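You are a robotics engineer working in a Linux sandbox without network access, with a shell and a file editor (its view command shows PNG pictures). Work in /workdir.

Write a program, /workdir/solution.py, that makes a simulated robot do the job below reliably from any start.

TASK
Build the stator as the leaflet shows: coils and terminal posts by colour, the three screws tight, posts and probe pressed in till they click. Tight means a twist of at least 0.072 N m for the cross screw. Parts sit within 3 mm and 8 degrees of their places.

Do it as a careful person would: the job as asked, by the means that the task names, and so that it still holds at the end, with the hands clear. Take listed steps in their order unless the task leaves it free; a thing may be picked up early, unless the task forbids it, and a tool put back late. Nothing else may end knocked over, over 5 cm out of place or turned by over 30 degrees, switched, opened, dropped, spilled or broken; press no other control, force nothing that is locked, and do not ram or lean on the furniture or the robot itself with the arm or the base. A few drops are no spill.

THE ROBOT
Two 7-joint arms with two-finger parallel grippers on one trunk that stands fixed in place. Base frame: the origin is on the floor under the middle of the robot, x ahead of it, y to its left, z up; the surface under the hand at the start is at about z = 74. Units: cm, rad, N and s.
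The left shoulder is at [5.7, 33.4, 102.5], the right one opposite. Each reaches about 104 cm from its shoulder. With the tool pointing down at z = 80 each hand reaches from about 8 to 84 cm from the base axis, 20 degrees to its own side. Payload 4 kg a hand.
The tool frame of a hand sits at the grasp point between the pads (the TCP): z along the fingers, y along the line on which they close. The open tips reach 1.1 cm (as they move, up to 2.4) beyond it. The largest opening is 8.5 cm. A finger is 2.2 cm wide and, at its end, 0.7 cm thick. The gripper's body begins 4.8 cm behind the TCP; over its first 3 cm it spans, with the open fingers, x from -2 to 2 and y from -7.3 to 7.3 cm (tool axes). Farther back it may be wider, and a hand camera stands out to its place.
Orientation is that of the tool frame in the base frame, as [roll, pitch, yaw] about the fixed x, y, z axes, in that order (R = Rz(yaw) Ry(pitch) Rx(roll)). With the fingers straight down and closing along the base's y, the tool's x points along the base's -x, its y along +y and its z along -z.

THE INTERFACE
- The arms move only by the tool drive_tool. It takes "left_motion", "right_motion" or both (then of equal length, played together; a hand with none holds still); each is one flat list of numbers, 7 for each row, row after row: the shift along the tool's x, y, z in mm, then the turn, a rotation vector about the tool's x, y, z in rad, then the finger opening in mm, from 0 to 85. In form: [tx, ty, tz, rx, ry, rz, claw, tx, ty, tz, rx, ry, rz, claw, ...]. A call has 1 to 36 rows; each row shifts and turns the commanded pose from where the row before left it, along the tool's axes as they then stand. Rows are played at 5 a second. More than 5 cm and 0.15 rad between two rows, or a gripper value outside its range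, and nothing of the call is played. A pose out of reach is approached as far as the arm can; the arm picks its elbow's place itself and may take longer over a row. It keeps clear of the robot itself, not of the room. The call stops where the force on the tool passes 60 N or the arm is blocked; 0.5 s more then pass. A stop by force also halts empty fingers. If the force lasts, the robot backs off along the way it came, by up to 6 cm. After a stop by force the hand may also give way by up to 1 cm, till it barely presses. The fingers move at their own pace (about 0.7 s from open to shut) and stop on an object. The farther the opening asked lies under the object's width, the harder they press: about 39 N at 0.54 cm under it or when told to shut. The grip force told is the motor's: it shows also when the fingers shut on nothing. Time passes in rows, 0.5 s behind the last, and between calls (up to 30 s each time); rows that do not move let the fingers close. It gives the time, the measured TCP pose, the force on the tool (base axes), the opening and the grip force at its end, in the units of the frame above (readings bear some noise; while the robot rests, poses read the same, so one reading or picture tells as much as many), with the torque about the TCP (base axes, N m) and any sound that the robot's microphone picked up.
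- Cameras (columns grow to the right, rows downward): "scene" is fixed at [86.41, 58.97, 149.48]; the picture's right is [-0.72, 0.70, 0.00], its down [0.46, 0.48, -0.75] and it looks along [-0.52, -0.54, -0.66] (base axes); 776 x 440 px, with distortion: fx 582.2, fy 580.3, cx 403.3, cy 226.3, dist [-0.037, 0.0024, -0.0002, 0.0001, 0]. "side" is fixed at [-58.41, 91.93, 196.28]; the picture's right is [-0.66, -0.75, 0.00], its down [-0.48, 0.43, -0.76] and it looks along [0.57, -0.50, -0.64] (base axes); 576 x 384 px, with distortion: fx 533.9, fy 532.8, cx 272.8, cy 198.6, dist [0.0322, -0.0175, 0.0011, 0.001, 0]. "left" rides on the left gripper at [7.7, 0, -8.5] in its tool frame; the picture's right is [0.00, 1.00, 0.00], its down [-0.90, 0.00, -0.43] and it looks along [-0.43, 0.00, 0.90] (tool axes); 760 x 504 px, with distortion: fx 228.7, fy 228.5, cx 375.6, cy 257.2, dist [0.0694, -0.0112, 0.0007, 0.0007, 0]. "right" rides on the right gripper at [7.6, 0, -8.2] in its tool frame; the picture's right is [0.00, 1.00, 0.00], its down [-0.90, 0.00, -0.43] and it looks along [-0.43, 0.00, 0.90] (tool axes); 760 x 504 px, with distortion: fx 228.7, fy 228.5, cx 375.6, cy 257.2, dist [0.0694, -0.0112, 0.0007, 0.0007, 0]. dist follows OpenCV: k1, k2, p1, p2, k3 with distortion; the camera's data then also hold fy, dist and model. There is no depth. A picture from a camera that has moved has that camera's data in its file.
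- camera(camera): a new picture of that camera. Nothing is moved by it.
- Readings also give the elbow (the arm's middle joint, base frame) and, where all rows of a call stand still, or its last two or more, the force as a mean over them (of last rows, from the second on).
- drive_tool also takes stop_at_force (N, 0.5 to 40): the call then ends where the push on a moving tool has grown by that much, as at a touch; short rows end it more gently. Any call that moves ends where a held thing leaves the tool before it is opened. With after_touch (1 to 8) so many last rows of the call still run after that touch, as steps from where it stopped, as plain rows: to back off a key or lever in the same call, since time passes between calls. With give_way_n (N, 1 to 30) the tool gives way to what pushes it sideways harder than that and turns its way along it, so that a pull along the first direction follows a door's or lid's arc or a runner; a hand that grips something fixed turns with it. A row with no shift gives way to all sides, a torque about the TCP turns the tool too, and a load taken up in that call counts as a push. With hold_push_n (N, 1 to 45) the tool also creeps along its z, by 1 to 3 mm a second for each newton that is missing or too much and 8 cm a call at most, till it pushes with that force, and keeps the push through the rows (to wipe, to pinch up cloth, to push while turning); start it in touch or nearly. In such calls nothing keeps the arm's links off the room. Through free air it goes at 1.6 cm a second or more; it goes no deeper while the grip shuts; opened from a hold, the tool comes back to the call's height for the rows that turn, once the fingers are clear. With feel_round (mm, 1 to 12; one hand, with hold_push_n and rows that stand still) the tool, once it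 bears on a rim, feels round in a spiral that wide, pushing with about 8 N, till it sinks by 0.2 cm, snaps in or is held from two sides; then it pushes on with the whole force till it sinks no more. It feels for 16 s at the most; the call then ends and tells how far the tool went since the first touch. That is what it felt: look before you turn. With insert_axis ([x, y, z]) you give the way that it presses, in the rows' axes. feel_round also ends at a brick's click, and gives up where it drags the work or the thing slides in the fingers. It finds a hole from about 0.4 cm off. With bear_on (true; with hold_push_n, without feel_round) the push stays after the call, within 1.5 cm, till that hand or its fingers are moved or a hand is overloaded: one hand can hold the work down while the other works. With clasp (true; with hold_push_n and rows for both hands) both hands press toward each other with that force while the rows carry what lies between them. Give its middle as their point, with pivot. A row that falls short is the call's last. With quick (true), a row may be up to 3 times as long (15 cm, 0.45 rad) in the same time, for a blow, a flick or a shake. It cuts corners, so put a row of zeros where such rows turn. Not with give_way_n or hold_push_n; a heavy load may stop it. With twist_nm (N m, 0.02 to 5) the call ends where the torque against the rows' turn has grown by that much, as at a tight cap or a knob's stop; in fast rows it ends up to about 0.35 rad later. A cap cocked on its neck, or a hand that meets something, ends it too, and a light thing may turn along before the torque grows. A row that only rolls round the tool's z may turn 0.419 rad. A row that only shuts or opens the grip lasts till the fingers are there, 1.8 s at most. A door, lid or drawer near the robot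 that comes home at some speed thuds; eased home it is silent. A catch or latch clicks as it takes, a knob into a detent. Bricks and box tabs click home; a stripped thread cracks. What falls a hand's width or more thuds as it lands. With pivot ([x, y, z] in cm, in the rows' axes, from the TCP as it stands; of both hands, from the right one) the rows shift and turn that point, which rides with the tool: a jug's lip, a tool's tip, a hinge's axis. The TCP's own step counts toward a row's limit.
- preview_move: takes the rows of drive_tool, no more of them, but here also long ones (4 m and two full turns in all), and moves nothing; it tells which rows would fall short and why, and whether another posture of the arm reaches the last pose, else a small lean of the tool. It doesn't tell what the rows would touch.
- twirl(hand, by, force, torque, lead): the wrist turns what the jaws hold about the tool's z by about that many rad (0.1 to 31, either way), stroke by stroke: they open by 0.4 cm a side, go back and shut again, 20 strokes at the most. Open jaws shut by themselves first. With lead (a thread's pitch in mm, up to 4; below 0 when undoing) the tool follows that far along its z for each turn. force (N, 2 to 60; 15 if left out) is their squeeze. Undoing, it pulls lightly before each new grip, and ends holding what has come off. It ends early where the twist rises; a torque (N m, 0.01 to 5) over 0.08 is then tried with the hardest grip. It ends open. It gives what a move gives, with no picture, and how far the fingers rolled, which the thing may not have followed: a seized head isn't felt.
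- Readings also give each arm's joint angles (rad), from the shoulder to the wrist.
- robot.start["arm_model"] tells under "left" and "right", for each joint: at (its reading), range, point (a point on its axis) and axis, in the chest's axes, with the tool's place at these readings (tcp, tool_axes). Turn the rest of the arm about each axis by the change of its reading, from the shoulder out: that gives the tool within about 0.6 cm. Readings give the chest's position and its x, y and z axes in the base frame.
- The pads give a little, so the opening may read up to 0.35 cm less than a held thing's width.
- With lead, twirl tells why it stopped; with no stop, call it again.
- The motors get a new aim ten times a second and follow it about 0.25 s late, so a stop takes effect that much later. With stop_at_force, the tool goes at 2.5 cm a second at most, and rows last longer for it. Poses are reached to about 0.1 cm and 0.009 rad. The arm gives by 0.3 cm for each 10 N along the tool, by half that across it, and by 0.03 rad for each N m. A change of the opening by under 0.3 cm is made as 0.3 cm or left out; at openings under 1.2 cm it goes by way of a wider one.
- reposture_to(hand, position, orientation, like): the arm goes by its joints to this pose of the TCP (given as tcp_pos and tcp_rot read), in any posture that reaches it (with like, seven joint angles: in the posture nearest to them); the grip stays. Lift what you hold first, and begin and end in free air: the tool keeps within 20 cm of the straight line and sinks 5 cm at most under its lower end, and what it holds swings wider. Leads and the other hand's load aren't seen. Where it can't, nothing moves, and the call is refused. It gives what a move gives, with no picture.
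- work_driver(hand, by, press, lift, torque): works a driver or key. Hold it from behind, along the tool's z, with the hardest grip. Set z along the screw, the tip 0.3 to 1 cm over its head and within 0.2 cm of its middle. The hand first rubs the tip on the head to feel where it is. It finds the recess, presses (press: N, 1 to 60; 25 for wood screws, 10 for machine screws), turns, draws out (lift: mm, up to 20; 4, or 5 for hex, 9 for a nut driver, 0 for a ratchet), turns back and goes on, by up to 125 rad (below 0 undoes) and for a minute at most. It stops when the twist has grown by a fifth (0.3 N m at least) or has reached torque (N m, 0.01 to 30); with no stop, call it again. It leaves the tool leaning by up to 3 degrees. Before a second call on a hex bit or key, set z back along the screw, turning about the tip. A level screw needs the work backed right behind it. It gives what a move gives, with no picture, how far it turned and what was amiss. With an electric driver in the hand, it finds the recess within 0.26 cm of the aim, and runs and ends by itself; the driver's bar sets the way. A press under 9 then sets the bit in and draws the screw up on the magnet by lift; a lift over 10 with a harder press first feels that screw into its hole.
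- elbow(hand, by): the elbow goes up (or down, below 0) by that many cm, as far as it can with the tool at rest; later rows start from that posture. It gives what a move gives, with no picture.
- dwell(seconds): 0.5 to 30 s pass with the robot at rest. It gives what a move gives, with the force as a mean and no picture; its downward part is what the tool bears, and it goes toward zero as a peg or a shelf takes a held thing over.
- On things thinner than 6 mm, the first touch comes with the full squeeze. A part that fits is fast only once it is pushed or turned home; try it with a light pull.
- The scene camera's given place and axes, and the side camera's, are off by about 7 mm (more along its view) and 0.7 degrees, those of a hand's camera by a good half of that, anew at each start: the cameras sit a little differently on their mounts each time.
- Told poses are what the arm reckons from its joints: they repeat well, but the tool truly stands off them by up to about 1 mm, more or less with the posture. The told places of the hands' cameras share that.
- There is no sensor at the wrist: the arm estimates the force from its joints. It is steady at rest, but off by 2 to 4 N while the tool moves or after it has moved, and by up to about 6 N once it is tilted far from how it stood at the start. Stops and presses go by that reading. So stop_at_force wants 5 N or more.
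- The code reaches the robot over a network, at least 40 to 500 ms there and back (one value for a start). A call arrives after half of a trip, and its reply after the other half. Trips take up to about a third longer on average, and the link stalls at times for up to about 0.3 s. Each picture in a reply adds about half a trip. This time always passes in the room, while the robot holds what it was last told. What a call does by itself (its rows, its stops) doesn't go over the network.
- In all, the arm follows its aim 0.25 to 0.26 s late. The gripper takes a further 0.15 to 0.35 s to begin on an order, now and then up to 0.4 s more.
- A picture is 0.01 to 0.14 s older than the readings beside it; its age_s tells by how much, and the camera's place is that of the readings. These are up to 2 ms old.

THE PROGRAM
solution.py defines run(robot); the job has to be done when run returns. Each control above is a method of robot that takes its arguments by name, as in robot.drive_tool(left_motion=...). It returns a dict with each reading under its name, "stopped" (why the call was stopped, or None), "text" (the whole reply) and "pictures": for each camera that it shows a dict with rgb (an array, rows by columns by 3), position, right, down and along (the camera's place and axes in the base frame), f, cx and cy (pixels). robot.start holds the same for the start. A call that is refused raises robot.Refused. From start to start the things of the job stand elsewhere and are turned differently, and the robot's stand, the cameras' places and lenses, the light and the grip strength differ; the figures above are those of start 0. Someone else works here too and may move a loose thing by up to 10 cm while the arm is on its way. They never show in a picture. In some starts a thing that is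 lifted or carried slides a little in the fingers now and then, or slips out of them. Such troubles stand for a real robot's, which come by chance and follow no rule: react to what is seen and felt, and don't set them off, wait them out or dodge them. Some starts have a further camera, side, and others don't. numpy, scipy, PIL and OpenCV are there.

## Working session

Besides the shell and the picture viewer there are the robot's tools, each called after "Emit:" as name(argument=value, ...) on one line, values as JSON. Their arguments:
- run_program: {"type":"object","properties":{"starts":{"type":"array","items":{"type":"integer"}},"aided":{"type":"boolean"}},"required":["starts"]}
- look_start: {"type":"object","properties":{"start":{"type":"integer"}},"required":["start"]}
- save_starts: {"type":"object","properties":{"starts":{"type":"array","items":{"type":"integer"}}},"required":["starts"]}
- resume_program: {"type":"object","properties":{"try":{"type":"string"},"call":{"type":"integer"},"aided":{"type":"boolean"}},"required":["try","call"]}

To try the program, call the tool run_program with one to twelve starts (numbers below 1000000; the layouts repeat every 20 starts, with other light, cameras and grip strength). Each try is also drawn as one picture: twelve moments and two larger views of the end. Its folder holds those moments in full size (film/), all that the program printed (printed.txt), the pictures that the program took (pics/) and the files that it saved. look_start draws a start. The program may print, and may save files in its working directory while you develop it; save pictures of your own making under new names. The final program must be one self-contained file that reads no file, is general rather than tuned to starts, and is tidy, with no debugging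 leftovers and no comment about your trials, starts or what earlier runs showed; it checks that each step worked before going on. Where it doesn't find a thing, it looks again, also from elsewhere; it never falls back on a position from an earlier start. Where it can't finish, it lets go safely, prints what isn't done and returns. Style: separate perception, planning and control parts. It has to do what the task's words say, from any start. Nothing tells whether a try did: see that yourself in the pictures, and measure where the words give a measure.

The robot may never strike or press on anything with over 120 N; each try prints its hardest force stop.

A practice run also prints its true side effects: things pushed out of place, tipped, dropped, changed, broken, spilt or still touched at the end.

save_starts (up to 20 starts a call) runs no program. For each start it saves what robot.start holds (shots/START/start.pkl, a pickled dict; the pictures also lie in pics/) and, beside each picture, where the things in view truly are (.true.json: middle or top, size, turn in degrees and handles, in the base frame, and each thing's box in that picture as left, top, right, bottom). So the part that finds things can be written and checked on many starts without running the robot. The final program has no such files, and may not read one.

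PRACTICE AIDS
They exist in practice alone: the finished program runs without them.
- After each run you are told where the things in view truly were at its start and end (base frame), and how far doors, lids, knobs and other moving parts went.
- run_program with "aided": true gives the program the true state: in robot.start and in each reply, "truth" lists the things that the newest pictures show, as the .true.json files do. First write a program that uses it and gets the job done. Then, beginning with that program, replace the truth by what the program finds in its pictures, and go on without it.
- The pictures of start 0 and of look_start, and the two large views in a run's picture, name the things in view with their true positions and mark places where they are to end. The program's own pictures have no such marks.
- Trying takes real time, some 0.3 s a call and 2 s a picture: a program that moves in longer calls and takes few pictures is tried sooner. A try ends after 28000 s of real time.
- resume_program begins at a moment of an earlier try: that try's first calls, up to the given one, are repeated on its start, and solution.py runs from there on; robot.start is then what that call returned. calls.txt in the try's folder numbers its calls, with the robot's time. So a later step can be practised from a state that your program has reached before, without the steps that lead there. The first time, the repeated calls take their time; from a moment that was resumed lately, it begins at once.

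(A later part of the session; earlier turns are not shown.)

```bash
cd /workdir && cat src/30_planning.py src/32_tasks.py
```

```text
# ======================================================================================
# Planning: what the arms can reach, what is in their way, and how to get there
# ======================================================================================

class Kinematics:
    """One arm's model. All methods work on many postures at once."""

    def __init__(self, model, chest):
        self.zero = np.array(model["at"])
        self.low, self.high = np.array(model["range"]).T + np.array([[0.1], [-0.1]])
        self.low[[3, 5]], self.high[0] = (0.22, 0.15), 1.22
        self.points = apply(chest, model["point"])
        self.axes = unit(np.array(model["axis"]) @ chest[:3, :3].T)
        tool_axes = Rotation.from_matrix(np.array(model["tool_axes"]).T).as_matrix()
        self.tool = chest @ frame(tool_axes, model["tcp"])
        self.shoulder = self.points[1]
        self.column = np.array([[*(self.shoulder - depth * UP), 5.5] for depth in (0, 8, 16, 24)])

    def forward(self, joints):
        """The joints' places and axes, and the tool's pose."""
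        angles = np.atleast_2d(joints) - self.zero
        moved = np.tile(np.eye(4), (len(angles), 1, 1))
        points, axes = [], []
        for angle, point, axis in zip(angles.T, self.points, self.axes):
            points.append(moved[:, :3, :3] @ point + moved[:, :3, 3])
            axes.append(moved[:, :3, :3] @ axis)
            cross = np.cross(np.eye(3), axis)
            link = np.tile(np.eye(4), (len(angles), 1, 1))
            link[:, :3, :3] += (np.sin(angle)[:, None, None] * cross
                                + (1 - np.cos(angle))[:, None, None] * (cross @ cross))
            link[:, :3, 3] = point - link[:, :3, :3] @ point
            moved = moved @ link
        return np.stack(points, 1), np.stack(axes, 1), moved @ self.tool

    def solve(self, poses, seeds, rounds=30):
        """Postures near the seeds that reach the poses, and which of them do."""
        joints = np.clip(np.atleast_2d(seeds), self.low, self.high)
        poses = np.broadcast_to(poses, (len(joints), 4, 4))
        for count in range(rounds + 1):
            points, axes, tools = self.forward(joints)
            twist = Rotation.from_matrix(poses[:, :3, :3] @ tools[:, :3, :3].transpose(0, 2, 1))
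            error = np.c_[(poses[:, :3, 3] - tools[:, :3, 3]) / 30, twist.as_rotvec()]
            if count == rounds:
                return joints, np.linalg.norm(error, axis=1) < 0.002
            columns = np.concatenate([np.cross(axes, tools[:, None, :3, 3] - points) / 30, axes], 2)
            jacobian = columns.transpose(0, 2, 1)
            damping = 1e-4 + 0.05 * (error ** 2).sum(1)
            pseudo = columns @ np.linalg.inv(jacobian @ columns + damping[:, None, None] * np.eye(6))
            ease = -0.3 * self.strain(joints)[1] * (count < rounds - 8)
            change = ease + (pseudo @ (error - (jacobian @ ease[..., None])[..., 0])[..., None])[..., 0]
            change /= np.maximum(1, np.abs(change).max(1, keepdims=True) / 0.5)
            joints = np.clip(joints + change, self.low, self.high)

    def carry(self, places, seeds):
        """Postures that bring the tool to places with the wrist left as in the seeds, and which do."""
        joints, moving = np.array(seeds), [0, 1, 3]
        for _ in range(12):
            points, axes, tools = self.forward(joints)
            error = places - tools[:, :3, 3]
            columns = np.cross(axes, tools[:, None, :3, 3] - points)[:, moving]
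            system = columns @ columns.transpose(0, 2, 1) + 30 * np.eye(3)
            joints[:, moving] += np.clip(np.linalg.solve(system, columns @ error[..., None])[..., 0], -0.3, 0.3)
            joints = np.clip(joints, self.low, self.high)
        return joints, np.linalg.norm(error, axis=1) < 4

    def strain(self, joints):
        """How far the elbow is swung out and joints crowd their limits; also the gradient."""
        over = np.maximum(joints - self.high + 0.35, 0) - np.maximum(self.low + 0.35 - joints, 0)
        swing = joints * [0, 0, 1, 0, 0, 0, 0]
        return (2 * over ** 2 + 0.25 * swing ** 2).sum(-1), 4 * over + 0.5 * swing

    def seeds(self, pose):
        """Elbow-up postures that face the pose, with the wrist turned various ways."""
        wrist = apply(pose, [0, 0, -31]) - self.points[0]
        heading = np.clip(np.arctan2(wrist[1], wrist[0]) * np.sign(self.axes[0, 2]), -2, 2)
        rolls = (0,) if pose[2, 2] < -0.8 else (-1.7, 1.7)
        return np.array([[heading, 0.7, 0, 1.5, roll, 1.1, spin] for roll in rolls for spin in (-2, 0, 2)])

    def links(self, joints):
        """Balls (x, y, z, radius) along the upper arm and forearm."""
        points = self.forward(joints)[0]
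        centres = np.stack([points[:, a] + t * (points[:, b] - points[:, a])
                            for a, b in ((1, 3), (3, 5)) for t in np.linspace(0.2, 1, 5)], 1)
        return np.concatenate([centres, np.full(centres.shape[:2] + (1,), 5.5)], 2)


def hand_balls(gap):
    """Balls (x, y, z, radius) that cover the hand and wrist, in the tool frame."""
    tip, half, skin = fingertip(gap), gap / 2, PAD_THICKNESS / 2
    finger = [(x, half + skin, tip - z, skin)
              for x in np.linspace(-1, 1, 4) * (PAD_HALF_WIDTH - skin) for z in (skin, 1.0, 1.7, 2.4)]
    finger += [(0, half + 0.8, tip - 3.9, 1.3), (0, half + 1.5, tip - 5.4, 1.7),
               (0, 3.3 + gap / 4, -5.5, 2.0), (0, 4.0 + gap / 7, -8.0, 2.0), (0, 1.6, -7.0, 2.3),
               (7.8, 1.2, -9.0, 2.6)]
    wrist = [(0, 0, z, 4.8) for z in (-12, -16, -20, -25, -30)] + [(6, 0, -17, 3.5), (4.5, 0, -10.5, 2.4)]
    return np.r_[finger, np.array(finger) * [1, -1, 1, 1], wrist]


class Surroundings:
    """What an arm has to keep clear of: the bench, convex solids and the other arm's balls."""

    def __init__(self, bench, solids, balls):
        self.bench, self.solids, self.balls = bench, solids, balls

    def with_balls(self, balls):
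        return Surroundings(self.bench, self.solids, np.r_[self.balls, balls])

    def clearance(self, balls):
        """The least room that each set of balls has."""
        centres, radii = balls[..., :3], balls[..., 3]
        room = room_from(self.solids, centres)
        if len(self.balls):
            squares = ((centres ** 2).sum(-1)[..., None] - 2 * centres @ self.balls[:, :3].T
                       + (self.balls[:, :3] ** 2).sum(-1))
            room = np.minimum(room, (np.sqrt(np.maximum(squares, 0)) - self.balls[:, 3]).min(-1))
        above = centres[..., 2] - self.bench + np.where(radii < 0.5, 1.0, 0.0)
        return (np.minimum(room, above) - radii).min(-1)


class Planner:
    """Finds postures and routes for one arm, as it stands, in given surroundings."""

    def __init__(self, kinematics, joints, surroundings):
        self.kinematics, self.joints, self.surroundings = kinematics, joints, surroundings

    def hand_room(self, poses, gap):
        return self.surroundings.clearance(place_balls(poses, hand_balls(gap)))

    def arm_is_clear(self, joints):
        return (self.surroundings.clearance(self.kinematics.links(joints)) > 2) & (np.abs(joints[:, 2]) < 1.6)

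    def postures(self, poses):
        """The easiest posture for each pose and its cost, which is infinite out of reach."""
        arm = self.kinematics
        best, costs = np.tile(self.joints, (len(poses), 1)), np.full(len(poses), np.inf)
        near = [k for k, pose in enumerate(poses)
                if np.linalg.norm(apply(pose, [0, 0, -31]) - arm.shoulder) < 73.6]
        if not near:
            return best, costs
        seeds = [np.r_[arm.seeds(poses[k]), [self.joints]] for k in near]
        owners = np.repeat(near, [len(group) for group in seeds])
        joints, reached = arm.solve(np.array(poses)[owners], np.concatenate(seeds))
        reached &= self.arm_is_clear(joints)
        cost = arm.strain(joints)[0] + 0.04 * np.abs(joints - self.joints).sum(1)
        for owner, posture, value in zip(owners[reached], joints[reached], cost[reached]):
            if value < costs[owner]:
                best[owner], costs[owner] = posture, value
        return best, costs

    def stroke_costs(self, strokes):
        """Postures and costs for strokes: lists of poses, passed in line from the first on."""
        if not len(strokes):
            return np.zeros((0, 7)), np.zeros(0)
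        strokes = np.array(strokes)
        postures, costs = self.postures(strokes[:, 0])
        alive = np.flatnonzero(np.isfinite(costs))
        joints = postures[alive]
        for poses in strokes[alive, 1:].transpose(1, 0, 2, 3) if len(alive) else ():
            joints, reached = self.kinematics.solve(poses, joints, 14)
            costs[alive] += np.where(reached & self.arm_is_clear(joints), self.kinematics.strain(joints)[0], np.inf)
        return postures, costs

    def descents(self, tools, gaps, height):
        """Postures at a height above tool poses, and what it costs to go down from there."""
        room = np.array([self.hand_room(tool, gap)[0] for tool, gap in zip(tools, gaps)])
        postures, costs = np.tile(self.joints, (len(tools), 1)), np.full(len(tools), np.inf)
        free = np.flatnonzero(room > 0.03)
        postures[free], costs[free] = self.stroke_costs([[raised(tools[k], height), tools[k]] for k in free])
        return postures, costs + 0.8 * ramp(room, 1.2, 0)

    def way_is_clear(self, joints, tools, balls, margin):
        """Whether a way keeps its margin, or at least as much room as there is at its ends."""
        room = self.surroundings.clearance(np.concatenate(
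            [place_balls(tools, balls), self.kinematics.links(joints)], 1))
        gone = [np.linalg.norm(tools[:, :3, 3] - end[:3, 3], axis=1) for end in tools[[0, -1]]]
        wanted = np.minimum(room[0] + 0.2 * gone[0], room[-1] + 0.2 * gone[1]) - 0.2
        return bool((room >= np.minimum(margin, wanted)).all())

    def hop_is_clear(self, first, last, balls, margin):
        """Whether the arm may go by its joints from one posture to another."""
        count = int(8 + 12 * np.abs(last - first).max())
        joints = np.linspace(first, last, count)
        tools = self.kinematics.forward(joints)[2]
        path = tools[:, :3, 3]
        return (np.linalg.norm(path - np.linspace(path[0], path[-1], count), axis=1).max() < 16
                and path[:, 2].min() > path[[0, -1], 2].min() - 3.5
                and self.way_is_clear(joints, tools, balls, margin))

    def line_is_clear(self, first, last, balls, margin):
        """Whether the tool may go straight from one pose to another."""
        length, angle = apart(first, last)
        tools, joints = [first] + between(first, last, int(max(length / 2.5, angle / 0.15)) + 1), [self.joints]
        for tool in tools[1:]:
            posture, reached = self.kinematics.solve(tool, joints[-1], 8)
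            if not reached[0]:
                return False
            joints.append(posture[0])
        return self.way_is_clear(np.array(joints), np.array(tools), balls, margin)

    def waypoints(self, goal, balls, margin):
        """Free postures between the present one and the goal, higher up or to the side."""
        arm = self.kinematics
        ends = arm.forward([self.joints, goal])[2][:, :3, 3]
        outward = np.array([0, np.sign(arm.shoulder[1]), 0])
        places, seeds = [], []
        for t in np.linspace(0, 1, 7):
            place = ends[0] + t * (ends[1] - ends[0])
            back = unit((arm.shoulder - place) * [1, 1, 0])
            for lift, draw, side in ((0, 0, 0), (3, 0, 0), (1, 9, 0), (1, -9, 0), (1, -17, 0), (7, 0, 0), (13, 0, 0),
                                     (8, 8, 0), (10, 0, 16), (22, 0, 0), (22, 14, 0), (22, -12, 0)):
                places.append(place + lift * UP + draw * back + side * outward)
                seeds.append(self.joints + t * (goal - self.joints))
        seeds = np.array(seeds)
        seeds[:, 5] = np.maximum(seeds[:, 5], 0.7)
        stops, reached = arm.carry(np.array(places), seeds)
        stops = stops[reached]
        return stops[self.surroundings.clearance(place_balls(arm.forward(stops)[2], balls)) > margin]

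    def hop_costs(self, first, lasts, risk):
        """The time that hops take, weighed by the risk of the places that they pass, if that is given."""
        times = 1.1 + 2.8 * np.abs(lasts - first).max(1)
        if risk is None:
            return times
        joints = np.linspace(first, lasts, 5).reshape(-1, 7)
        return times * (0.2 + risk(self.kinematics.forward(joints)[2][:, :3, 3]).reshape(5, -1).mean(0))

    def route(self, goal, balls, margin, risk=None):
        """Postures that lead to the goal posture by clear hops, or None."""
        nodes = np.r_[[self.joints, goal], self.waypoints(goal, balls, margin)]
        queue, done = [(0.0, (0,))], set()
        while queue:
            cost, path = heapq.heappop(queue)
            node = path[-1]
            if node in done or len(path) > 1 and not self.hop_is_clear(nodes[path[-2]], nodes[node], balls, margin):
                continue
            if node == 1:
                return nodes[list(path[1:])]
            done.add(node)
            for other, more in enumerate(self.hop_costs(nodes[node], nodes, risk)):
                if other not in done:
                    heapq.heappush(queue, (cost + more, path + (other,)))
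        return None


HOVER, BACK_OFF = 8.0, 5.0
# How far a hand may lean, and by how much that is turned aside from the way to its shoulder.
LEANS = rad([(0, 0), (7, 0), (13, 0), (20, 0), (27, 0), (10, 75), (10, -75), (20, 75), (20, -75)])


@dataclass
class Grasp:
    """The tool's pose in a part's frame once shut on it, the part's width there, and the opening before.

    A low grasp has its fingertips so near the bench that they first feel for it; then it may sidle towards the part.
    Slack is doubt about the width. For a lengthwise grasp it doesn't matter which end is which.
    """
    tool: np.ndarray
    width: float
    opening: float
    cost: float = 0.0
    low: bool = False
    slack: float = 0.0
    sidle: float = 0.0
    lengthwise: bool = False


def radial_grasps(angle, inner, outer, tips, leans=(0,)):
    """Grasps from above across a curved part, between two radii."""
    width = outer - inner
    return [Grasp(turn(z=angle) @ upright(inner + width / 2, 0, tips, yaw) @ turn(y=lean) @ frame(DOWN)
                  @ shift(z=-fingertip(width)), width, width + 1.1, 8 * abs(lean))
            for yaw in (-np.pi / 2, np.pi / 2) for lean in leans]


COIL_GRASPS = radial_grasps(0, COIL_OUTER - COIL_WIDTH, COIL_OUTER, COIL_GRIP, rad([0, -9, 9]))
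RING_GRASPS = [grasp for angle in rad([0, 68, 112, 180, 235, 305])
               for grasp in radial_grasps(angle, np.sqrt(RING_INNER ** 2 - PAD_HALF_WIDTH ** 2), RING_OUTER, 0.15)]


def low_grasps(thing, ground, held, width, opening, toward, leans):
    """Grasps with the fingertips down at the bench; the hand leans toward a point, for more reach or room.

    Ground is a frame on the bench between the pads, which must reach past the held points of the thing.
    """
    centre, held = ground[:3, 3], apply(thing.pose, held)
    corners = [(x * PAD_HALF_WIDTH, y * (opening / 2 + PAD_THICKNESS), fingertip(opening))
               for x in (-1, 1) for y in (-1, 1)]
    grasps = []
    for flip, (lean, aside) in itertools.product((0, np.pi), leans):
        tool = ground @ turn(z=flip) @ frame(DOWN) @ shift(z=-fingertip(width))
        tool = leaned(tool, np.r_[centre[:2], held[:, 2].max()], apply(about(centre, turn(z=aside)), toward), lean)
        tool = raised(tool, centre[2] + 0.08 - apply(tool, corners)[:, 2].min())
        depth = fingertip(width) - apply(inverse(tool), held)[:, 2].max()
        if depth > 0.15:
            grasps.append(Grasp(inverse(thing.pose) @ tool, width, opening, 4 * lean + ramp(depth, 0.4, 0), True))
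    return grasps


def below(thing, station):
    """A frame on the bench below a height on a lying peg, with x towards its head."""
    return thing.pose @ inverse(thing.kind.rest) @ shift(x=station - thing.kind.peg.length / 2)


def footing(thing):
    """The height of what a lying peg or coil rests on."""
    if thing.kind.peg:
        return below(thing, 0)[2, 3]
    return apply(thing.pose, np.r_[COIL_CORNERS, COIL_CORNERS + COIL_TOP * UP])[:, 2].min()


def cross_grasps(thing, station, play, shoulder, leans):
    """Grasps across a lying peg, with the pads' middle at a height on it."""
    peg = thing.kind.peg
    low, high, radius, _ = max((section for section in peg.sections
                                if section[0] < station + 0.8 and section[1] > station - 0.8), key=lambda s: s[2])
    if peg.width(station - PAD_HALF_WIDTH - 0.1, station + PAD_HALF_WIDTH + 0.1) > 2 * radius + 0.2:
        return []
    held = np.clip(station + 0.7 * (peg is SCREW), low, high)
    return low_grasps(thing, below(thing, station), [held * UP], 2 * radius, 2 * radius + play, shoulder, leans)


def toppled_grasps(thing, shoulder):
    """Grasps across a coil that has fallen over. A hand that leans toward the pin can stand it up again."""
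    held = [(COIL_MIDDLE[0], 0, 2.8)]
    middle, corners = apply(thing.pose, held[0]), apply(thing.pose, COIL_CORNERS + 2.8 * UP)
    ground = upright(*middle[:2], footing(thing), np.arctan2(thing.pose[1, 2], thing.pose[0, 2]))
    sides = apply(inverse(ground), corners)[:, 1]
    ground = ground @ shift(y=(sides.min() + sides.max()) / 2)
    ways = ((apply(ground, (50, 0, 0)), rad([(15, 0), (25, 0), (35, 0), (45, 0)])), (shoulder, LEANS))
    return [replace(grasp, cost=0.3 * grasp.cost, slack=0.4) for toward, leans in ways
            for grasp in low_grasps(thing, ground, held, 3.45, 5.5, toward, leans)]


def waist_grasps(thing, shoulder):
    """Grasps of a lying peg that leave its head free for the other hand."""
    peg = thing.kind.peg
    return cross_grasps(thing, peg.waist, 1.1, shoulder, LEANS[:1] if peg is SCREW else LEANS[:2])


def head_grasp(peg, lean):
    """The grasp from beyond a peg's head. A leaning hand holds it nearer the pads' lower corner."""
    width = peg.width(peg.neck, peg.neck + PAD_LENGTH)
    tool = shift(z=peg.neck) @ turn(y=lean) @ frame(DOWN) @ shift(np.clip(2 * lean, -0.5, 0.5), 0, -fingertip(width))
    return Grasp(tool, width, width + 1.3, 8 * abs(lean))


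def spun(grasp, count=12):
    """A grasp of a peg, from all sides."""
    return [replace(grasp, tool=turn(z=yaw) @ grasp.tool) for yaw in np.arange(count) * 2 * np.pi / count]


def any_grasps(thing, shoulder):
    """All the ways to take a thing up as it lies or stands."""
    peg = thing.kind.peg
    if thing.kind is RING:
        return RING_GRASPS
    if not peg:
        return COIL_GRASPS if thing.stands else toppled_grasps(thing, shoulder)
    if thing.stands:
        return [grasp for lean in rad([0, -10, 10, -20, 20]) for grasp in spun(head_grasp(peg, lean))]
    if peg is DRIVER:
        return cross_grasps(thing, peg.waist, 1.1, shoulder, LEANS)
    return [grasp for station in np.arange(-0.3, peg.length + 0.5, 0.45)
            for grasp in cross_grasps(thing, station, 0.8, shoulder, LEANS)]


def end_grasps(thing, shoulder):
    """Grasps from end to end, for a peg or coil that lies along something. They may be askew and off the middle."""
    if thing.stands or thing.kind is SCREWDRIVER:
        return []
    peg = thing.kind.peg
    ends = np.array([0 * UP, peg.length * UP] if peg else [(COIL_MIDDLE[0], 0, z) for z in (0, 5.7)])
    first, last = apply(thing.pose, ends)
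    middle = upright(*(first + last)[:2] / 2, footing(thing), np.arctan2(*(last - first)[1::-1]) + np.pi / 2)
    length, doubt, grasps = ends[1, 2], 0 if peg else 0.5, []
    for skew, side in itertools.product((0, -0.3, 0.3, -0.6, 0.6), (0, -0.6, 0.6, -1.3, 1.3)):
        width = length * np.cos(skew) + (0.5 if peg else 2.0) * abs(skew)
        grasps += [replace(grasp, cost=grasp.cost + 1 + abs(side) + 2 * abs(skew), slack=doubt + 0.4 * abs(skew),
                           sidle=0.7 * abs(side), lengthwise=True)
                   for grasp in low_grasps(thing, middle @ turn(z=skew) @ shift(x=side), ends, width,
                                           min(width + 1.3 + doubt, WIDEST), shoulder, LEANS[:5])]
    return grasps


def restings(kind, by_head):
    """How a thing may be left on the bench, best first, with its middle over the origin and the bench at zero.

    A peg that is held by its head is left aslant on its tip, to lie down.
    """
    poses = [shift(z=0.1) @ turn(y=0.3)] if by_head else [guise.rest for guise in (kind, *kind.toppled)]
    return [shift(*apply(pose, kind.middle) * [-1, -1, 0]) @ pose for pose in poses]


@dataclass
class Transfer:
    """A way for an arm to take a thing up, with the posture above it; then perhaps a goal and its posture."""
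    cost: float
    arm: object
    thing: Thing
    grasp: Grasp
    first: np.ndarray
    goal: int = None
    last: np.ndarray = None


def plan_picks(arm, planner, thing, grasps):
    """The ways for an arm to take a thing up, best first. Those like one that was tried in vain come late."""
    tools = [thing.pose @ grasp.tool for grasp in grasps if not thing.defies_grip]
    postures, costs = planner.descents(tools, [grasp.opening for grasp in grasps], HOVER)
    costs += [sum(1.0 * all(np.less(apart(tool, vain), (1.5, 0.4))) for vain in thing.tried[1:]) for tool in tools]
    return sorted((Transfer(cost + grasp.cost, arm, thing, grasp, posture)
                   for grasp, posture, cost in zip(grasps, postures, costs) if np.isfinite(cost)),
                  key=lambda pick: pick.cost)


def plan_placing(picks, planner, goals):
    """The best of the picks that can be brought to one of some goals, or None."""
    pairs = list(itertools.product(picks, range(len(goals))))
    postures, costs = planner.descents([goals[k] @ pick.grasp.tool for pick, k in pairs],
                                       [pick.grasp.width + 0.5 for pick, _ in pairs], HOVER)
    return cheapest(replace(pick, cost=pick.cost + cost + 0.04 * np.abs(posture - pick.first).sum(), goal=k,
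                            last=posture) for (pick, k), posture, cost in zip(pairs, postures, costs))


def cheapest(plans):
    return min((plan for plan in plans if plan and np.isfinite(plan.cost)), key=lambda plan: plan.cost, default=None)


@dataclass
class Stance:
    """A pose of the tool, and the posture in which the arm comes to it or above it."""
    cost: float
    arm: object
    tool: np.ndarray
    posture: np.ndarray


def plan_stance(arm, planner, tools, gap, height, costs=0.0):
    """The best of some poses for the tool to come down to from a height."""
    postures, more = planner.descents(tools, [gap] * len(tools), height)
    best = np.argmin(more + costs)
    return Stance((more + costs)[best], arm, tools[best], postures[best])


def plan_poke(arm, planner, point, tip, gap, height, heading=0.0):
    """The best way to bring a tip, given in the tool frame, down on a point, leaning as little as can be."""
    for lean in rad(np.r_[0:17:2, 22, 28]):
        tools = [leaned(upright(*point, yaw) @ frame(DOWN) @ shift(*-tip), point, planner.kinematics.shoulder, lean)
                 for yaw in heading + np.arange(12) * np.pi / 6]
        stance = plan_stance(arm, planner, tools, gap, height, 30 * lean)
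        if np.isfinite(stance.cost):
            break
    return stance


def viewpoints(arm, planner, target, depth):
    """For each of twelve yaws, the best stance to look down on a point from."""
    leans = np.array([0, 0.25, 0.5])
    poses = [leaned(upright(*target, yaw) @ frame(DOWN) @ shift(-4, 0, -depth), target, planner.kinematics.shoulder,
                    lean) for yaw in np.arange(12) * np.pi / 6 for lean in leans]
    postures, costs = planner.postures(poses)
    costs = np.where(planner.hand_room(poses, 4.0) > 2.5, costs, np.inf).reshape(12, -1) + 2 * leans
    return [Stance(costs.flat[k], arm, poses[k], postures[k]) for k in np.arange(12) * len(leans) + costs.argmin(1)]


def views_all_round(stances, roll):
    """Up to three of twelve viewpoints whose yaws differ widely, in the order of least turning from a roll."""
    triples = [[stance for stance in (stances[(first + k * apart_by) % 12] for k in range(3))
                if np.isfinite(stance.cost)] for first in range(12) for apart_by in (3, 4)]

    def cost(triple):
        rolls = [stance.posture[6] for stance in triple]
        return sum(stance.cost - 3 for stance in triple) + 0.05 * (max(rolls, default=0) - min(rolls, default=0))

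    return sorted(min(triples, key=cost), key=lambda stance: -stance.posture[6] * np.sign(roll))


@dataclass
class Meeting:
    """Where a peg stands upright between a level hand at its waist and a hand at its head."""
    pose: np.ndarray
    waist: Grasp
    level: Stance
    head: Grasp
    above: Stance


def plan_meeting(giver, level, taker, above, kind, waist, head, spots):
    """Plans a handover over one of some (x, y, z, cost), given both arms with their planners and grasps."""
    facing = turn(z=-np.arctan2(waist.tool[1, 2], waist.tool[0, 2]))
    height = (facing @ waist.tool)[2, 3]
    poses = np.array([upright(x, y, z - height, heading) for x, y, z, _ in spots
                      for heading in np.arange(16) * np.pi / 8])
    tools, extra = poses @ facing @ waist.tool, np.repeat(np.array(spots)[:, 3], 16)
    inward = -tools[:, 1, 2] * np.sign(level.kinematics.shoulder[1])
    roomy = np.flatnonzero((inward > 0.6) & (level.hand_room(tools, waist.opening) > 2.5)
                           & (level.surroundings.clearance(place_balls(poses, kind.balls)) > 2.5))
    postures, costs = level.stroke_costs([[tools[k], tools[k] @ shift(z=-BACK_OFF)] for k in roomy])
    costs += extra[roomy] + 0.6 * ramp(postures[:, 5], 0.9, 0.3)
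    for index in np.argsort(costs)[:np.isfinite(costs).sum()][:24]:
        pose, stance = poses[roomy[index]], Stance(costs[index], giver, tools[roomy[index]], postures[index])
        balls = np.r_[level.kinematics.links(stance.posture)[0] + [0, 0, 0, 4],
                      place_balls(stance.tool, hand_balls(waist.width))[0]]
        beside = Planner(above.kinematics, above.joints, above.surroundings.with_balls(balls))
        heads = [pose @ turn(z=side * np.pi / 2) @ head.tool for side in (-1, 1)]
        other = plan_stance(taker, beside, heads, head.opening, HOVER)
        if np.isfinite(other.cost):
            return Meeting(pose @ facing, waist, stance, head, other)
    return None
```

```bash
cd /workdir && cat src/40_control.py src/42_lookout.py
```

```text
# ======================================================================================
# Control: the arms' moves
# ======================================================================================

class Rig:
    """The robot's two arms, kept up to date with every reply."""

    def __init__(self, robot):
        self.robot, self.clicks = robot, 0
        chest = frame(np.array(robot.start["chest axes"]).T, robot.start["chest position"])
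        self.left, self.right = (Arm(self, name, Kinematics(robot.start["arm_model"][name], chest))
                                 for name in ("left", "right"))
        self.arms = (self.left, self.right)
        for arm in self.arms:
            arm.note(robot.start)
            arm.claw = min(arm.gap, WIDEST)

    def call(self, control, **arguments):
        """Uses a control, counts the clicks that are heard, and notices a load that is gone."""
        try:
            reply = getattr(self.robot, control)(**arguments)
        except self.robot.Refused as refusal:
            raise Refusal(str(refusal)) from refusal
        self.clicks += bool(re.search(r"heard:.*(snap|click)", reply["text"]))
        for arm in self.arms:
            arm.note(reply)
        for arm in self.arms:
            slipped = f"({arm.name} hand): the held thing left" in (reply["stopped"] or "")
            if arm.load and (slipped or arm.gap < arm.claw + 0.2):
                thing, arm.load = arm.held, None
                raise Lost(thing)
        return reply


class Arm:
    def __init__(self, rig, name, kinematics):
        self.rig, self.name, self.kinematics, self.mount = rig, name, kinematics, Mount()
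        self.pose = self.joints = self.force = self.gap = self.claw = None
        self.load = None

    @property
    def other(self):
        return self.rig.right if self is self.rig.left else self.rig.left

    def note(self, reply):
        def reading(key):
            return np.array(reply[f"{self.name}_{key}"], float)

        if f"{self.name}_tcp_pos" in reply:
            self.pose = frame(Rotation.from_euler("xyz", reading("tcp_rot")).as_matrix(), reading("tcp_pos"))
            self.joints, self.force = reading("joint angles"), reading("ft_force")
            self.gap = float(reading("finger_gap"))

    @property
    def held(self):
        """The load, whose own pose is kept in the tool frame, in the base frame."""
        return Thing(self.load.kind, self.pose @ self.load.pose)

    @property
    def holds_head(self):
        return self.load.kind.peg is not None and self.load.pose[2, 2] < -0.8

    def tool_for(self, pose):
        """The tool's pose that brings the load to a pose."""
        return pose @ inverse(self.load.pose)

    def cover(self):
        """Balls that cover the hand and its load, in the tool frame."""
        loads = [place_balls(self.load.pose, self.load.kind.balls)[0]] if self.load else []
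        return np.concatenate([hand_balls(self.gap)] + loads)

    def balls(self):
        return np.r_[self.kinematics.column, self.kinematics.links(self.joints)[0],
                     place_balls(self.pose, self.cover())[0]]

    def look(self):
        picture = self.rig.call("camera", camera=self.name)["pictures"][self.name]
        view = View(picture, self.pose, self.gap, self.mount)
        return view.behind(placed(self.other.pose, hand_solids(self.other.gap)))

    def drive(self, poses, claw=None, **options):
        """Passes through poses, a row for each. Gives the last reply."""
        if claw is not None:
            self.claw = float(np.clip(claw, 0, WIDEST))
        rows = [[*(10 * (inverse(a) @ b)[:3, 3]), *rotation_between(a, b), 10 * self.claw]
                for a, b in zip([self.pose] + poses, poses)]
        for first in range(0, len(rows), 36):
            motion = [float(value) for row in rows[first:first + 36] for value in row]
            reply = self.rig.call("drive_tool", **{self.name + "_motion": motion}, **options)
            if reply["stopped"]:
                break
        return reply

    def glide(self, goal, pace=3.0, claw=None, **options):
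        """Goes in a straight line, by at most pace in a row."""
        length, angle = apart(self.pose, goal)
        return self.drive(between(self.pose, goal, int(max(length / pace, angle / 0.12)) + 1), claw, **options)

    def settle(self, goal, tolerance=0.06):
        """Takes out what is left between the tool's pose and a goal in free air."""
        for _ in range(2):
            length, angle = apart(self.pose, goal)
            if length < tolerance and angle < 0.012:
                break
            self.glide(goal, 1.0)

    def rise(self, height):
        self.glide(raised(self.pose, height), 2.0)

    def touch(self, tool, first, last, up=UP):
        """Feels its way down between two heights over a tool pose, and gives the height where that ends."""
        if not self.glide(shift(*first * up) @ tool, 1.0, stop_at_force=9)["stopped"]:
            self.settle(shift(*first * up) @ tool)
            self.glide(shift(*last * up) @ tool, 0.15, stop_at_force=6)
        return (self.pose - tool)[:3, 3] @ up

    def push(self, force, rows, **options):
        """Bears straight down with a force."""
        return self.drive([self.pose] * rows, hold_push_n=force, insert_axis=(-self.pose[2, :3]).tolist(), **options)

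    def grip(self, claw):
        """Moves the fingers alone and gives the opening that they come to."""
        self.drive([self.pose] * 2, claw)
        return self.gap

    def close_on(self, grasp):
        """Grips hard, and tells whether what the fingers found is as wide as expected."""
        doubt = 0.12 + 0.11 * grasp.width + grasp.slack
        return abs(self.grip(grasp.width - doubt - 0.65) - grasp.width) < doubt

    def hop(self, joints, goal=None, halvings=4):
        """Goes by the joints to a planned posture. A way that is refused is halved, and short bits are driven."""
        goal = self.kinematics.forward(joints)[2][0] if goal is None else goal
        with warnings.catch_warnings():
            warnings.simplefilter("ignore")
            angles = Rotation.from_matrix(goal[:3, :3]).as_euler("xyz")
        try:
            return self.rig.call("reposture_to", hand=self.name, position=goal[:3, 3].tolist(),
                                 orientation=angles.tolist(), like=joints.tolist())
        except Refusal:
            if not halvings or np.abs(joints - self.joints).max() < 0.3:
                return self.glide(goal, stop_at_force=15)
        reply = self.hop((self.joints + joints) / 2, halvings=halvings - 1)
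        return reply if reply["stopped"] else self.hop(joints, goal, halvings - 1)


class Mover:
    """Takes the arms about the bench without touching anything."""

    def __init__(self, rig, scene):
        self.rig, self.scene = rig, scene

    def planner(self, arm, without=None, alone=True):
        """Alone, it plans as if the other arm had made way."""
        balls = arm.other.kinematics.column if alone else arm.other.balls()
        solids = self.scene.solids(without) + self.scene.unseen()
        return Planner(arm.kinematics, arm.joints, Surroundings(self.scene.bench, solids, balls))

    @staticmethod
    def berth(arm):
        return shift(34, 47 * np.sign(arm.kinematics.shoulder[1]), 105) @ frame(DOWN)

    def is_parked(self, arm):
        return np.linalg.norm((arm.pose - self.berth(arm))[:3, 3]) < 6

    def handiest(self, plans):
        """The best of some plans, or None; it takes time to change arms."""
        return cheapest(replace(plan, cost=plan.cost + 0.3 * (not self.is_parked(plan.arm.other)))
                        for plan in plans if plan)

    def park(self, arm):
        pose = self.berth(arm)
        if not self.is_parked(arm):
            poses = [pose @ turn(z=yaw) for yaw in np.arange(8) * np.pi / 4]
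            postures, costs = self.planner(arm).postures(poses)
            self.travel(arm, poses[np.argmin(costs)], postures[np.argmin(costs)])

    def send(self, arm, pose, posture=None):
        """Travels once the other arm has made way."""
        self.park(arm.other)
        self.travel(arm, pose, posture)

    def go_over(self, stance, height):
        if stance is None or not np.isfinite(stance.cost):
            raise Setback("a place is out of reach")
        self.send(stance.arm, raised(stance.tool, height), stance.posture)

    def travel(self, arm, pose, posture=None):
        """Goes to a pose, straight where that is near and clear, else by the joints."""
        planner = self.planner(arm, alone=False)
        if posture is None:
            (posture,), (cost,) = planner.postures([pose])
            if not np.isfinite(cost):
                raise Setback("a place is out of reach")
        near = apart(arm.pose, pose)[0] < 12 and np.abs(posture - arm.joints).max() < 0.5
        for margin in (1.5 if arm.load else 2.5, 0.8, 0.0):
            route = planner.route(posture, arm.cover(), margin, arm.load and self.scene.risk)
            if (near or route is None) and planner.line_is_clear(arm.pose, pose, arm.cover(), 0.6 * margin):
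                self.unhindered(arm.glide(pose))
                break
            if route is not None:
                for joints in route[:-1]:
                    self.unhindered(arm.hop(joints))
                self.unhindered(arm.hop(posture, pose))
                break
        if apart(arm.pose, pose)[0] > 1.5:
            raise Setback(f"the {arm.name} arm finds no way")

    def skim(self, arm, spots):
        """Takes the load straight and level to the first of some spots that has a clear way."""
        planner = self.planner(arm, alone=False)
        for spot in spots:
            goal = shift(*(spot - arm.held.middle)[:2]) @ arm.pose
            if planner.line_is_clear(arm.pose, goal, arm.cover(), 1.0):
                self.unhindered(arm.glide(goal))
                break

    @staticmethod
    def unhindered(reply):
        if reply["stopped"]:
            raise Setback("a move was stopped: " + reply["stopped"])


SURVEY = ((38, 12), (62, 12), (62, 42), (36, 45))


class Lookout:
    """Takes the hands' cameras to where things can be seen."""

    def __init__(self, mover):
        self.mover, self.rig, self.scene = mover, mover.rig, mover.scene
        self.hint, self.visits, self.inspections = None, Counter(), 0

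    def survey(self):
        """Looks over the bench with both hands' cameras and calibrates them."""
        views = []
        for arm in self.rig.arms:
            arm.glide(raised(arm.pose, max(105 - arm.pose[2, 3], 0)), claw=2.0)
        for arm, side in zip(self.rig.arms, (1, -1)):
            for x, y in SURVEY:
                self.mover.send(arm, shift(x, side * y, 105) @ frame(DOWN))
                views.append(arm.look())
            calibrate_colours(views[-4:])
            calibrate_by_pads(views[-4::2])
        self.scene.things.clear()
        self.scene.find_leaflet(views)
        self.scene.take_in(views, BIG_TO_SMALL)
        housing = self.find(HOUSING)[0]
        for arm in self.rig.arms[::-1]:
            stances = viewpoints(arm, self.mover.planner(arm), housing.middle + 4 * UP, 12)
            close = [self.view_from(stance) for stance in views_all_round(stances, arm.joints[6])]
            housing.pose = calibrate_by_housing(close, housing.pose)
            note("calibrated", arm.name, arm.mount.error, housing.pose[:3, 3], np.degrees(yaw_of(housing.pose)), len(close))
        self.scene.bench, self.scene.surveyed = housing.pose[2, 3], True
        self.scene.find_leaflet(views)

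    def view_from(self, stance):
        self.mover.go_over(stance, 0)
        return stance.arm.look()

    def look_at(self, target, depth, side=None):
        """A view down on a point, if possible from one of three sides, else from the handiest."""
        stances = [replace(stance, cost=stance.cost + 10 * (side not in (None, k // 4))) for arm in self.rig.arms
                   for k, stance in enumerate(viewpoints(arm, self.mover.planner(arm), target, depth))]
        return self.view_from(self.mover.handiest(stances))

    def search(self, kind, looks, enough):
        """Looks about the bench, beginning near the hint, until there is enough of a kind."""
        spots = grid(np.arange(26, 90, 14), np.arange(-70, 71, 14), self.scene.bench)
        spots = spots[self.scene.on_bench(spots, 6) > 0.3]
        hint = spots.mean(0) if self.hint is None else self.hint
        for _ in range(looks):
            if enough():
                return
            spot = min(spots, key=lambda spot: distance(spot, hint) + 45 * self.visits[tuple(spot)])
            self.visits[tuple(spot)] += 1
            try:
                view = self.look_at(spot, 18, sum(self.visits.values()) % 3)
            except Setback:
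                continue
            self.scene.take_in([view], [kind, *self.scene.missing()])
            note("searched", kind.name, spot, [(t.middle, round(t.score, 2)) for t in self.scene.loose(kind)])

    def find(self, kind):
        """The things of a kind that lie about; at least one."""
        self.search(kind, 80, lambda: self.scene.loose(kind))
        if not self.scene.loose(kind):
            raise Missing(f"no {kind.name} is to be seen")
        return self.scene.loose(kind)

    def follow(self, thing):
        """Looks for a thing that has got away."""
        self.hint, self.visits = thing.middle, Counter()
        others = self.scene.loose(thing.kind)[:self.scene.wanted(thing.kind) - 1]
        self.scene.things = [other for other in self.scene.things if other.kind is not thing.kind] + others
        self.search(thing.kind, 8, lambda: thing.kind not in self.scene.missing())

    def confirm(self, view, thing):
        """Finds a thing again in a close view, or else notes where it was expected. Missing things may be there too."""
        found = self.scene.check(view, thing)
        self.scene.take_in([view], self.scene.missing())
        if not found:
            self.hint = thing.middle
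        return found

    def inspect(self, thing):
        """Takes a close look at a thing, from another side each time. Tells whether it is there."""
        self.inspections += 1
        return self.confirm(self.look_at(thing.middle, 12, self.inspections % 3), thing)

    def review_housing(self):
        """Looks at the housing from above, once more if it has been moved."""
        for depth in (16, 12):
            if not self.scene.check_housing(self.look_at(self.scene.housing.middle + 4 * UP, depth)):
                break

    def check_load(self, arm):
        """Sees how a coil or the ring sits in the fingers, and gives the view past it."""
        view, kind = arm.look(), arm.load.kind
        found = in_fingers(view, kind, arm.load.pose)
        note("in hand", kind.name, round(found.share, 2), apply(found.pose, kind.middle) - arm.load.middle, rotation_between(arm.load.pose, found.pose) * 57.3)
        if found.share < 0.35:
            raise Setback(f"the {kind.name} sits badly in the fingers")
        arm.load.pose = found.pose
        note_truth(self.rig, arm.held)
        return view.behind(arm.held.solids)

    def check_housing(self, view):
        old = self.scene.housing.pose
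        if self.scene.check_housing(view):
            raise Setback("the housing has been moved")
        note("housing", (self.scene.housing.pose - old)[:3, 3], self.scene.ring and self.scene.ring.pose[:2, 3])

    def check_seat(self, arm, kind, seat):
        """Looks at a part just let go at its seat. Gives None if it lies there, else the pose that it has."""
        for side in (None, 0, 1, 2):
            try:
                view = arm.look() if side is None else self.look_at(self.scene.housing.middle + 5 * UP, 10, side)
            except Setback:
                continue
            self.scene.check_housing(view.behind(placed(self.scene.housing.pose @ seat, kind.solids)))
            pose = self.scene.housing.pose @ seat
            found = in_seat(view, kind, pose)
            off = inverse(pose) @ found.pose
            note("seated", round(found.share, 2), apply(off, kind.middle) - kind.middle, rotation_between(pose, found.pose) * 57.3)
            note_truth(self.rig, Thing(kind, pose))
            if found.share > 0.5:
                height, tilt = apply(off, kind.middle)[2] - kind.middle[2], angle_between(off[:3, 2], UP)
                slack = 1 if kind is RING else 2
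                return None if height < 0.45 * slack and tilt < 0.06 * slack else found.pose
        raise Lost(Thing(kind, self.scene.housing.pose @ seat))
```

```bash
cd /workdir && cat src/44_handler.py
```

```text
class Handler:
    """Takes things up, passes them from hand to hand and sets them down."""

    def __init__(self, lookout):
        self.lookout, self.mover, self.rig, self.scene = lookout, lookout.mover, lookout.rig, lookout.scene
        self.homes, self.meeting = {}, None

    def plan_transfer(self, things, goals, into=None):
        """The best way to bring one of some things to one of some goals, by either arm, or None."""
        plans = []
        for arm, thing in itertools.product(self.rig.arms, things):
            planner, shoulder = self.mover.planner(arm, thing), arm.kinematics.shoulder
            picks = (plan_picks(arm, planner, thing, any_grasps(thing, shoulder))
                     or plan_picks(arm, planner, thing, end_grasps(thing, shoulder)))
            plans.append(plan_placing(picks[:12], self.mover.planner(arm, into or thing), goals))
        return self.mover.handiest(plans)

    def spare_poses(self, thing, rest):
        """Poses for a thing on free bench, where both arms reach well and have room."""
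        spots = self.scene.free_spots(4)
        reach = np.max([distance(spots, arm.kinematics.shoulder) for arm in self.rig.arms], 0)
        costs = (3 * ramp(np.abs(reach - 52), 6, 30) + ramp(room_from(self.scene.solids(), spots + 4 * UP), 14, 3)
                 + 0.5 * self.scene.risk(spots) + 0.01 * distance(spots, thing.middle))
        poses = np.array([upright(*spot, yaw) @ rest for spot in spots[np.argsort(costs)[::3]]
                          for yaw in np.arange(6) * np.pi / 3])
        return poses[self.scene.has_room(thing.kind, poses)][:30]

    def pick(self, plan):
        """Takes a thing up. Gives False, with the hand empty, if it isn't as planned or isn't gripped."""
        arm, thing, grasp = plan.arm, plan.thing, plan.grasp
        planned = thing.pose @ grasp.tool
        arm.grip(grasp.opening)
        self.mover.send(arm, raised(planned, HOVER), plan.first)
        if not self.lookout.confirm(arm.look(), thing):
            note("NOT THERE", thing.kind.name, thing.middle)
            return False
        if grasp.lengthwise and apart(planned, thing.pose @ grasp.tool)[1] > np.pi / 2:
            thing.pose = about(thing.middle, turn(z=np.pi)) @ thing.pose
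        tool = thing.pose @ grasp.tool
        length, angle = apart(planned, tool)
        note("pick", thing.kind.name, arm.name, thing.middle, round(thing.score, 2), np.round([length, angle, grasp.width, grasp.cost], 2), len(thing.tried))
        as_planned = length < 2 and angle < 0.3 and plan_picks(arm, self.mover.planner(arm, thing), thing, [grasp])
        thing.tried += (tool,)
        if not as_planned:
            return False
        self.homes.setdefault(thing.kind, thing.pose)
        if not self.take(arm, thing, grasp):
            return False
        self.scene.things.remove(thing)
        self.lift(arm)
        return True

    def lift(self, arm):
        """Lifts the load. From a risky place it is first taken, low down, to a safer one."""
        arm.rise(2)
        spots = arm.held.middle + np.concatenate([[0 * UP]] + [circle(radius, 12, 0) for radius in (5, 10, 15)])
        risks = self.scene.risk(spots + (HOVER - 2) * UP) + 0.03 * distance(spots, spots[0])
        self.mover.skim(arm, [spots[k] for k in np.argsort(risks)[:8] if risks[k] < risks[0] - 0.3])
        arm.rise(HOVER - 2)

    def take(self, arm, thing, grasp):
        """Goes down to a thing from above it and grips it, or else goes up again. Tells which."""
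        tool = thing.pose @ grasp.tool
        arm.glide(raised(tool, HOVER - 1))
        if grasp.low:
            arm.glide(tool @ shift(z=-4.5), 1.5)
            height = arm.touch(tool, 0.8, -0.7, -tool[:3, 2])
            if grasp.sidle and height < 0.35:
                way = unit(tool[:3, 0] * [1, 1, 0]) * np.sign(apply(inverse(grasp.tool), thing.kind.middle)[0])
                arm.glide(shift(*grasp.sidle * way) @ arm.pose, 0.1, stop_at_force=6)
        else:
            if not arm.glide(tool, 1.0, stop_at_force=9)["stopped"]:
                arm.settle(tool)
            height = arm.pose[2, 3] - tool[2, 3]
        gripped = height < 0.35 and arm.close_on(grasp)
        note("gripped", gripped, round(height, 2), arm.gap, arm.force)
        if not gripped:
            arm.grip(grasp.opening)
            arm.glide(tool @ shift(z=-4.5), 1.5)
            arm.glide(raised(tool, HOVER))
            return False
        offset = (inverse(tool) @ arm.pose)[:3, 3] * [1, 0, not grasp.low]
        arm.load = Thing(thing.kind, shift(*-offset) @ inverse(grasp.tool))
        return True

    @staticmethod
    def let_go(arm, play):
        arm.load = None
        arm.grip(arm.gap + play)

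    def put_down(self, arm, poses):
        """Sets the load down on the bench in the best of some poses. Tells whether any is in reach."""
        tools = [arm.tool_for(pose) for pose in poses]
        stance = tools and plan_stance(arm, self.mover.planner(arm), tools, arm.gap + 1, HOVER)
        if not stance or not np.isfinite(stance.cost):
            return False
        self.mover.go_over(stance, HOVER)
        height = arm.touch(stance.tool, 1.2, -0.6)
        note("put down", round(height, 2), arm.held.middle)
        if height > 2.2:
            arm.rise(HOVER - height)
            raise Setback(f"something is in the way of the {arm.load.kind.name}")
        thing, by_head = Thing(arm.load.kind, stance.tool @ arm.load.pose, views=4), arm.holds_head
        self.let_go(arm, 1.1)
        arm.glide(arm.pose @ shift(z=-3), 1.5)
        arm.glide(raised(stance.tool, HOVER))
        if by_head or height > 0.9:
            self.lookout.follow(thing)
        else:
            self.scene.things.append(thing)
        return True

    def set_aside(self, arm):
        """Lays the load down on free bench."""
        if arm.load.kind is SCREWDRIVER and arm.holds_head:
            arm = self.pass_back(arm)
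        for rest in restings(arm.load.kind, arm.holds_head):
            if self.put_down(arm, self.spare_poses(arm.held, rest)):
                return
        raise Setback(f"there is no room for the {arm.load.kind.name}")

    def shed(self, arm):
        """Lowers the load as it is held, if possible over free bench, and lets go. Gives the thing."""
        spots = self.scene.free_spots(5)
        with contextlib.suppress(Refusal):
            self.mover.skim(arm, spots[np.argsort(distance(spots, arm.held.middle))[:60:5]])
        arm.glide(raised(arm.pose, self.scene.bench - arm.pose[2, 3]), 0.5, stop_at_force=6)
        thing = arm.held
        self.let_go(arm, 1.5)
        arm.rise(HOVER)
        return thing

    def move(self, thing, poses):
        """Tries to move a thing to one of some poses on the bench. Tells whether a way for that is known."""
        plan = self.plan_transfer([thing], poses)
        if plan and self.pick(plan) and not self.put_down(plan.arm, [poses[plan.goal]]):
            self.set_aside(plan.arm)
        return plan is not None

    def restage(self, things):
        """Moves one of some things to where both hands can get at it, standing a coil up if that can be done."""
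        def moved(thing):
            rests = restings(thing.kind, thing.kind.peg and thing.stands)
            return any(self.move(thing, self.spare_poses(thing, rest)) for rest in rests)

        if not any(moved(thing) for thing in things):
            thing = things[self.lookout.inspections % len(things)]
            if self.lookout.inspect(thing) and not moved(thing):
                thing.tried = ()
                if not (thing.kind.peg and thing.stands):
                    self.drag(thing)

    def drag(self, thing):
        """Draws a thing that can't be gripped where it lies into the open, with shut fingertips on top of it."""
        balls = place_balls(thing.pose, thing.kind.balls)[0]
        tops = balls[:, :3] + balls[:, 3:] * UP
        top, others = tops[tops[:, 2] > tops[:, 2].max() - 0.1].mean(0), self.scene.solids(thing)
        ways = circle(3.0, 36, 0)
        room = sum(np.minimum(room_from(others, balls[:, :3] + part * ways[:, None]).min(1), 5) for part in (0.4, 1))
        way = ways[np.argmax(room - 0.3 * self.scene.risk(top + ways) - 0.02 * np.linalg.norm(top + ways, axis=1))]
        stances = (self.mover.handiest(plan_poke(arm, self.mover.planner(arm, thing), top + part * way,
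                                                 fingertip(0) * UP, 0, 4, np.arctan2(way[1], way[0]))
                                       for arm in self.rig.arms) for part in (0, 0.15, 0.25))
        stance = next(filter(None, stances), None)
        self.mover.go_over(stance, 4)
        arm = stance.arm
        arm.grip(0)
        height = arm.touch(stance.tool, 1.5, self.scene.bench - top[2] - 0.3)
        if top[2] + height < self.scene.bench + 0.25:
            self.scene.marks.append(replace(thing))
        else:
            arm.glide(shift(*way - 0.1 * UP) @ arm.pose, 1.0)
        note("dragged", thing.kind.name, thing.middle, round(height, 2), way, arm.pose[:3, 3] - stance.tool[:3, 3], arm.force)
        arm.rise(HOVER)
        self.lookout.inspect(thing)

    def free_hands(self):
        """Draws the hands up out of whatever they were at, and empties them."""
        for arm in self.rig.arms:
            if arm.pose[2, 2] < -0.5 and arm.pose[2, 3] < 103:
                arm.rise(4)
        for arm in self.rig.arms:
            if arm.load:
                self.set_aside(arm)

    def take_by_head(self, kind, holds):
        """Gets a peg into a hand by one of some (arm, head grasp), and gives that arm.

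        A lying peg is stood up by the other hand; one that lies awkwardly is first laid elsewhere.
        """
        if not holds:
            raise Setback(f"no hand reaches the place for the {kind.name}")
        bearable = min(head.cost for _, head in holds) + 3
        for _ in range(8):
            things = self.lookout.find(kind)
            options = [(pick, head) for thing in things for arm, head in holds
                       for pick in self.plan_first_grip(thing, arm, head)[:1]]
            plan, head = min(options, key=lambda option: option[0].cost, default=(None, None))
            if not plan or plan.cost > bearable:
                self.restage(things)
                bearable = np.inf
            elif self.pick(plan):
                return plan.arm if plan.thing.stands else self.pass_on(plan.arm, head)
        raise Setback(f"the {kind.name} couldn't be picked up")

    def plan_first_grip(self, thing, arm, head):
        """The picks by which a peg can come into a head grasp of an arm."""
        if thing.stands:
            return plan_picks(arm, self.mover.planner(arm, thing), thing, spun(head))
        grasps = [replace(grasp, cost=grasp.cost + head.cost)
                  for grasp in waist_grasps(thing, arm.other.kinematics.shoulder)]
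        return plan_picks(arm.other, self.mover.planner(arm.other, thing), thing, grasps)

    def meeting_spots(self):
        """Places in the air, each with its risk."""
        spots = np.array([(x, y, self.scene.bench + z) for x in (36, 44, 51, 58) for y in (-22, -11, 0, 11, 22)
                          for z in (9, 13.5, 16.5, 21)])
        return np.c_[spots, self.scene.risk(spots)]

    def pass_on(self, giver, head):
        """Stands a peg up and lets the other hand take it by the head. Gives that arm."""
        taker, kind = giver.other, giver.load.kind
        waist = Grasp(inverse(giver.load.pose), giver.gap, giver.gap + 1.4, slack=0.1)
        meeting = self.meeting = plan_meeting(giver, self.mover.planner(giver), taker, self.mover.planner(taker),
                                              kind, waist, head, self.meeting_spots())
        if not meeting:
            raise Setback("the hands find no place to meet")
        self.mover.go_over(meeting.level, 0)
        taker.grip(head.opening)
        self.mover.travel(taker, raised(meeting.above.tool, HOVER), meeting.above.posture)
        self.hand_over(giver, taker, head, giver.held.pose @ inverse(meeting.pose) @ meeting.above.tool)
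        return taker

    def pass_back(self, giver):
        """Undoes the last handover, though the peg may have slid since. Gives the arm that then holds it."""
        taker, meeting = giver.other, self.meeting
        tool = giver.tool_for(meeting.pose)
        tool = raised(tool, max(meeting.above.tool[2, 3] - tool[2, 3], 0))
        self.mover.send(giver, tool, meeting.above.posture)
        giver.settle(tool)
        taker.grip(meeting.waist.opening)
        waiting = meeting.level.tool @ shift(z=-BACK_OFF)
        self.mover.travel(taker, waiting, taker.kinematics.solve(waiting, meeting.level.posture)[0][0])
        self.hand_over(giver, taker, meeting.waist, meeting.level.tool)
        return taker

    def hand_over(self, giver, taker, grasp, tool):
        """The taker, which waits short of a tool pose, goes there and takes the giver's load by a grasp."""
        waiting = taker.pose
        taker.glide(tool @ shift(z=-BACK_OFF), 1.5)
        met = taker.glide(tool, 0.6, stop_at_force=7)["stopped"]
        if not met:
            taker.settle(tool)
        pose = inverse(taker.pose) @ giver.held.pose
        if met or not taker.close_on(grasp):
            note("HANDOVER FAILED", met, taker.gap)
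            taker.grip(grasp.opening)
            taker.glide(waiting, 1.5)
            raise Setback("the handover failed")
        note("taker gap", taker.gap, taker.force, giver.force)
        pose[1, 3] = 0
        back_off = HOVER if giver.holds_head else BACK_OFF
        taker.load = Thing(giver.load.kind, pose)
        self.let_go(giver, 1.2)
        giver.glide(giver.pose @ shift(z=-back_off), 1.5)
```

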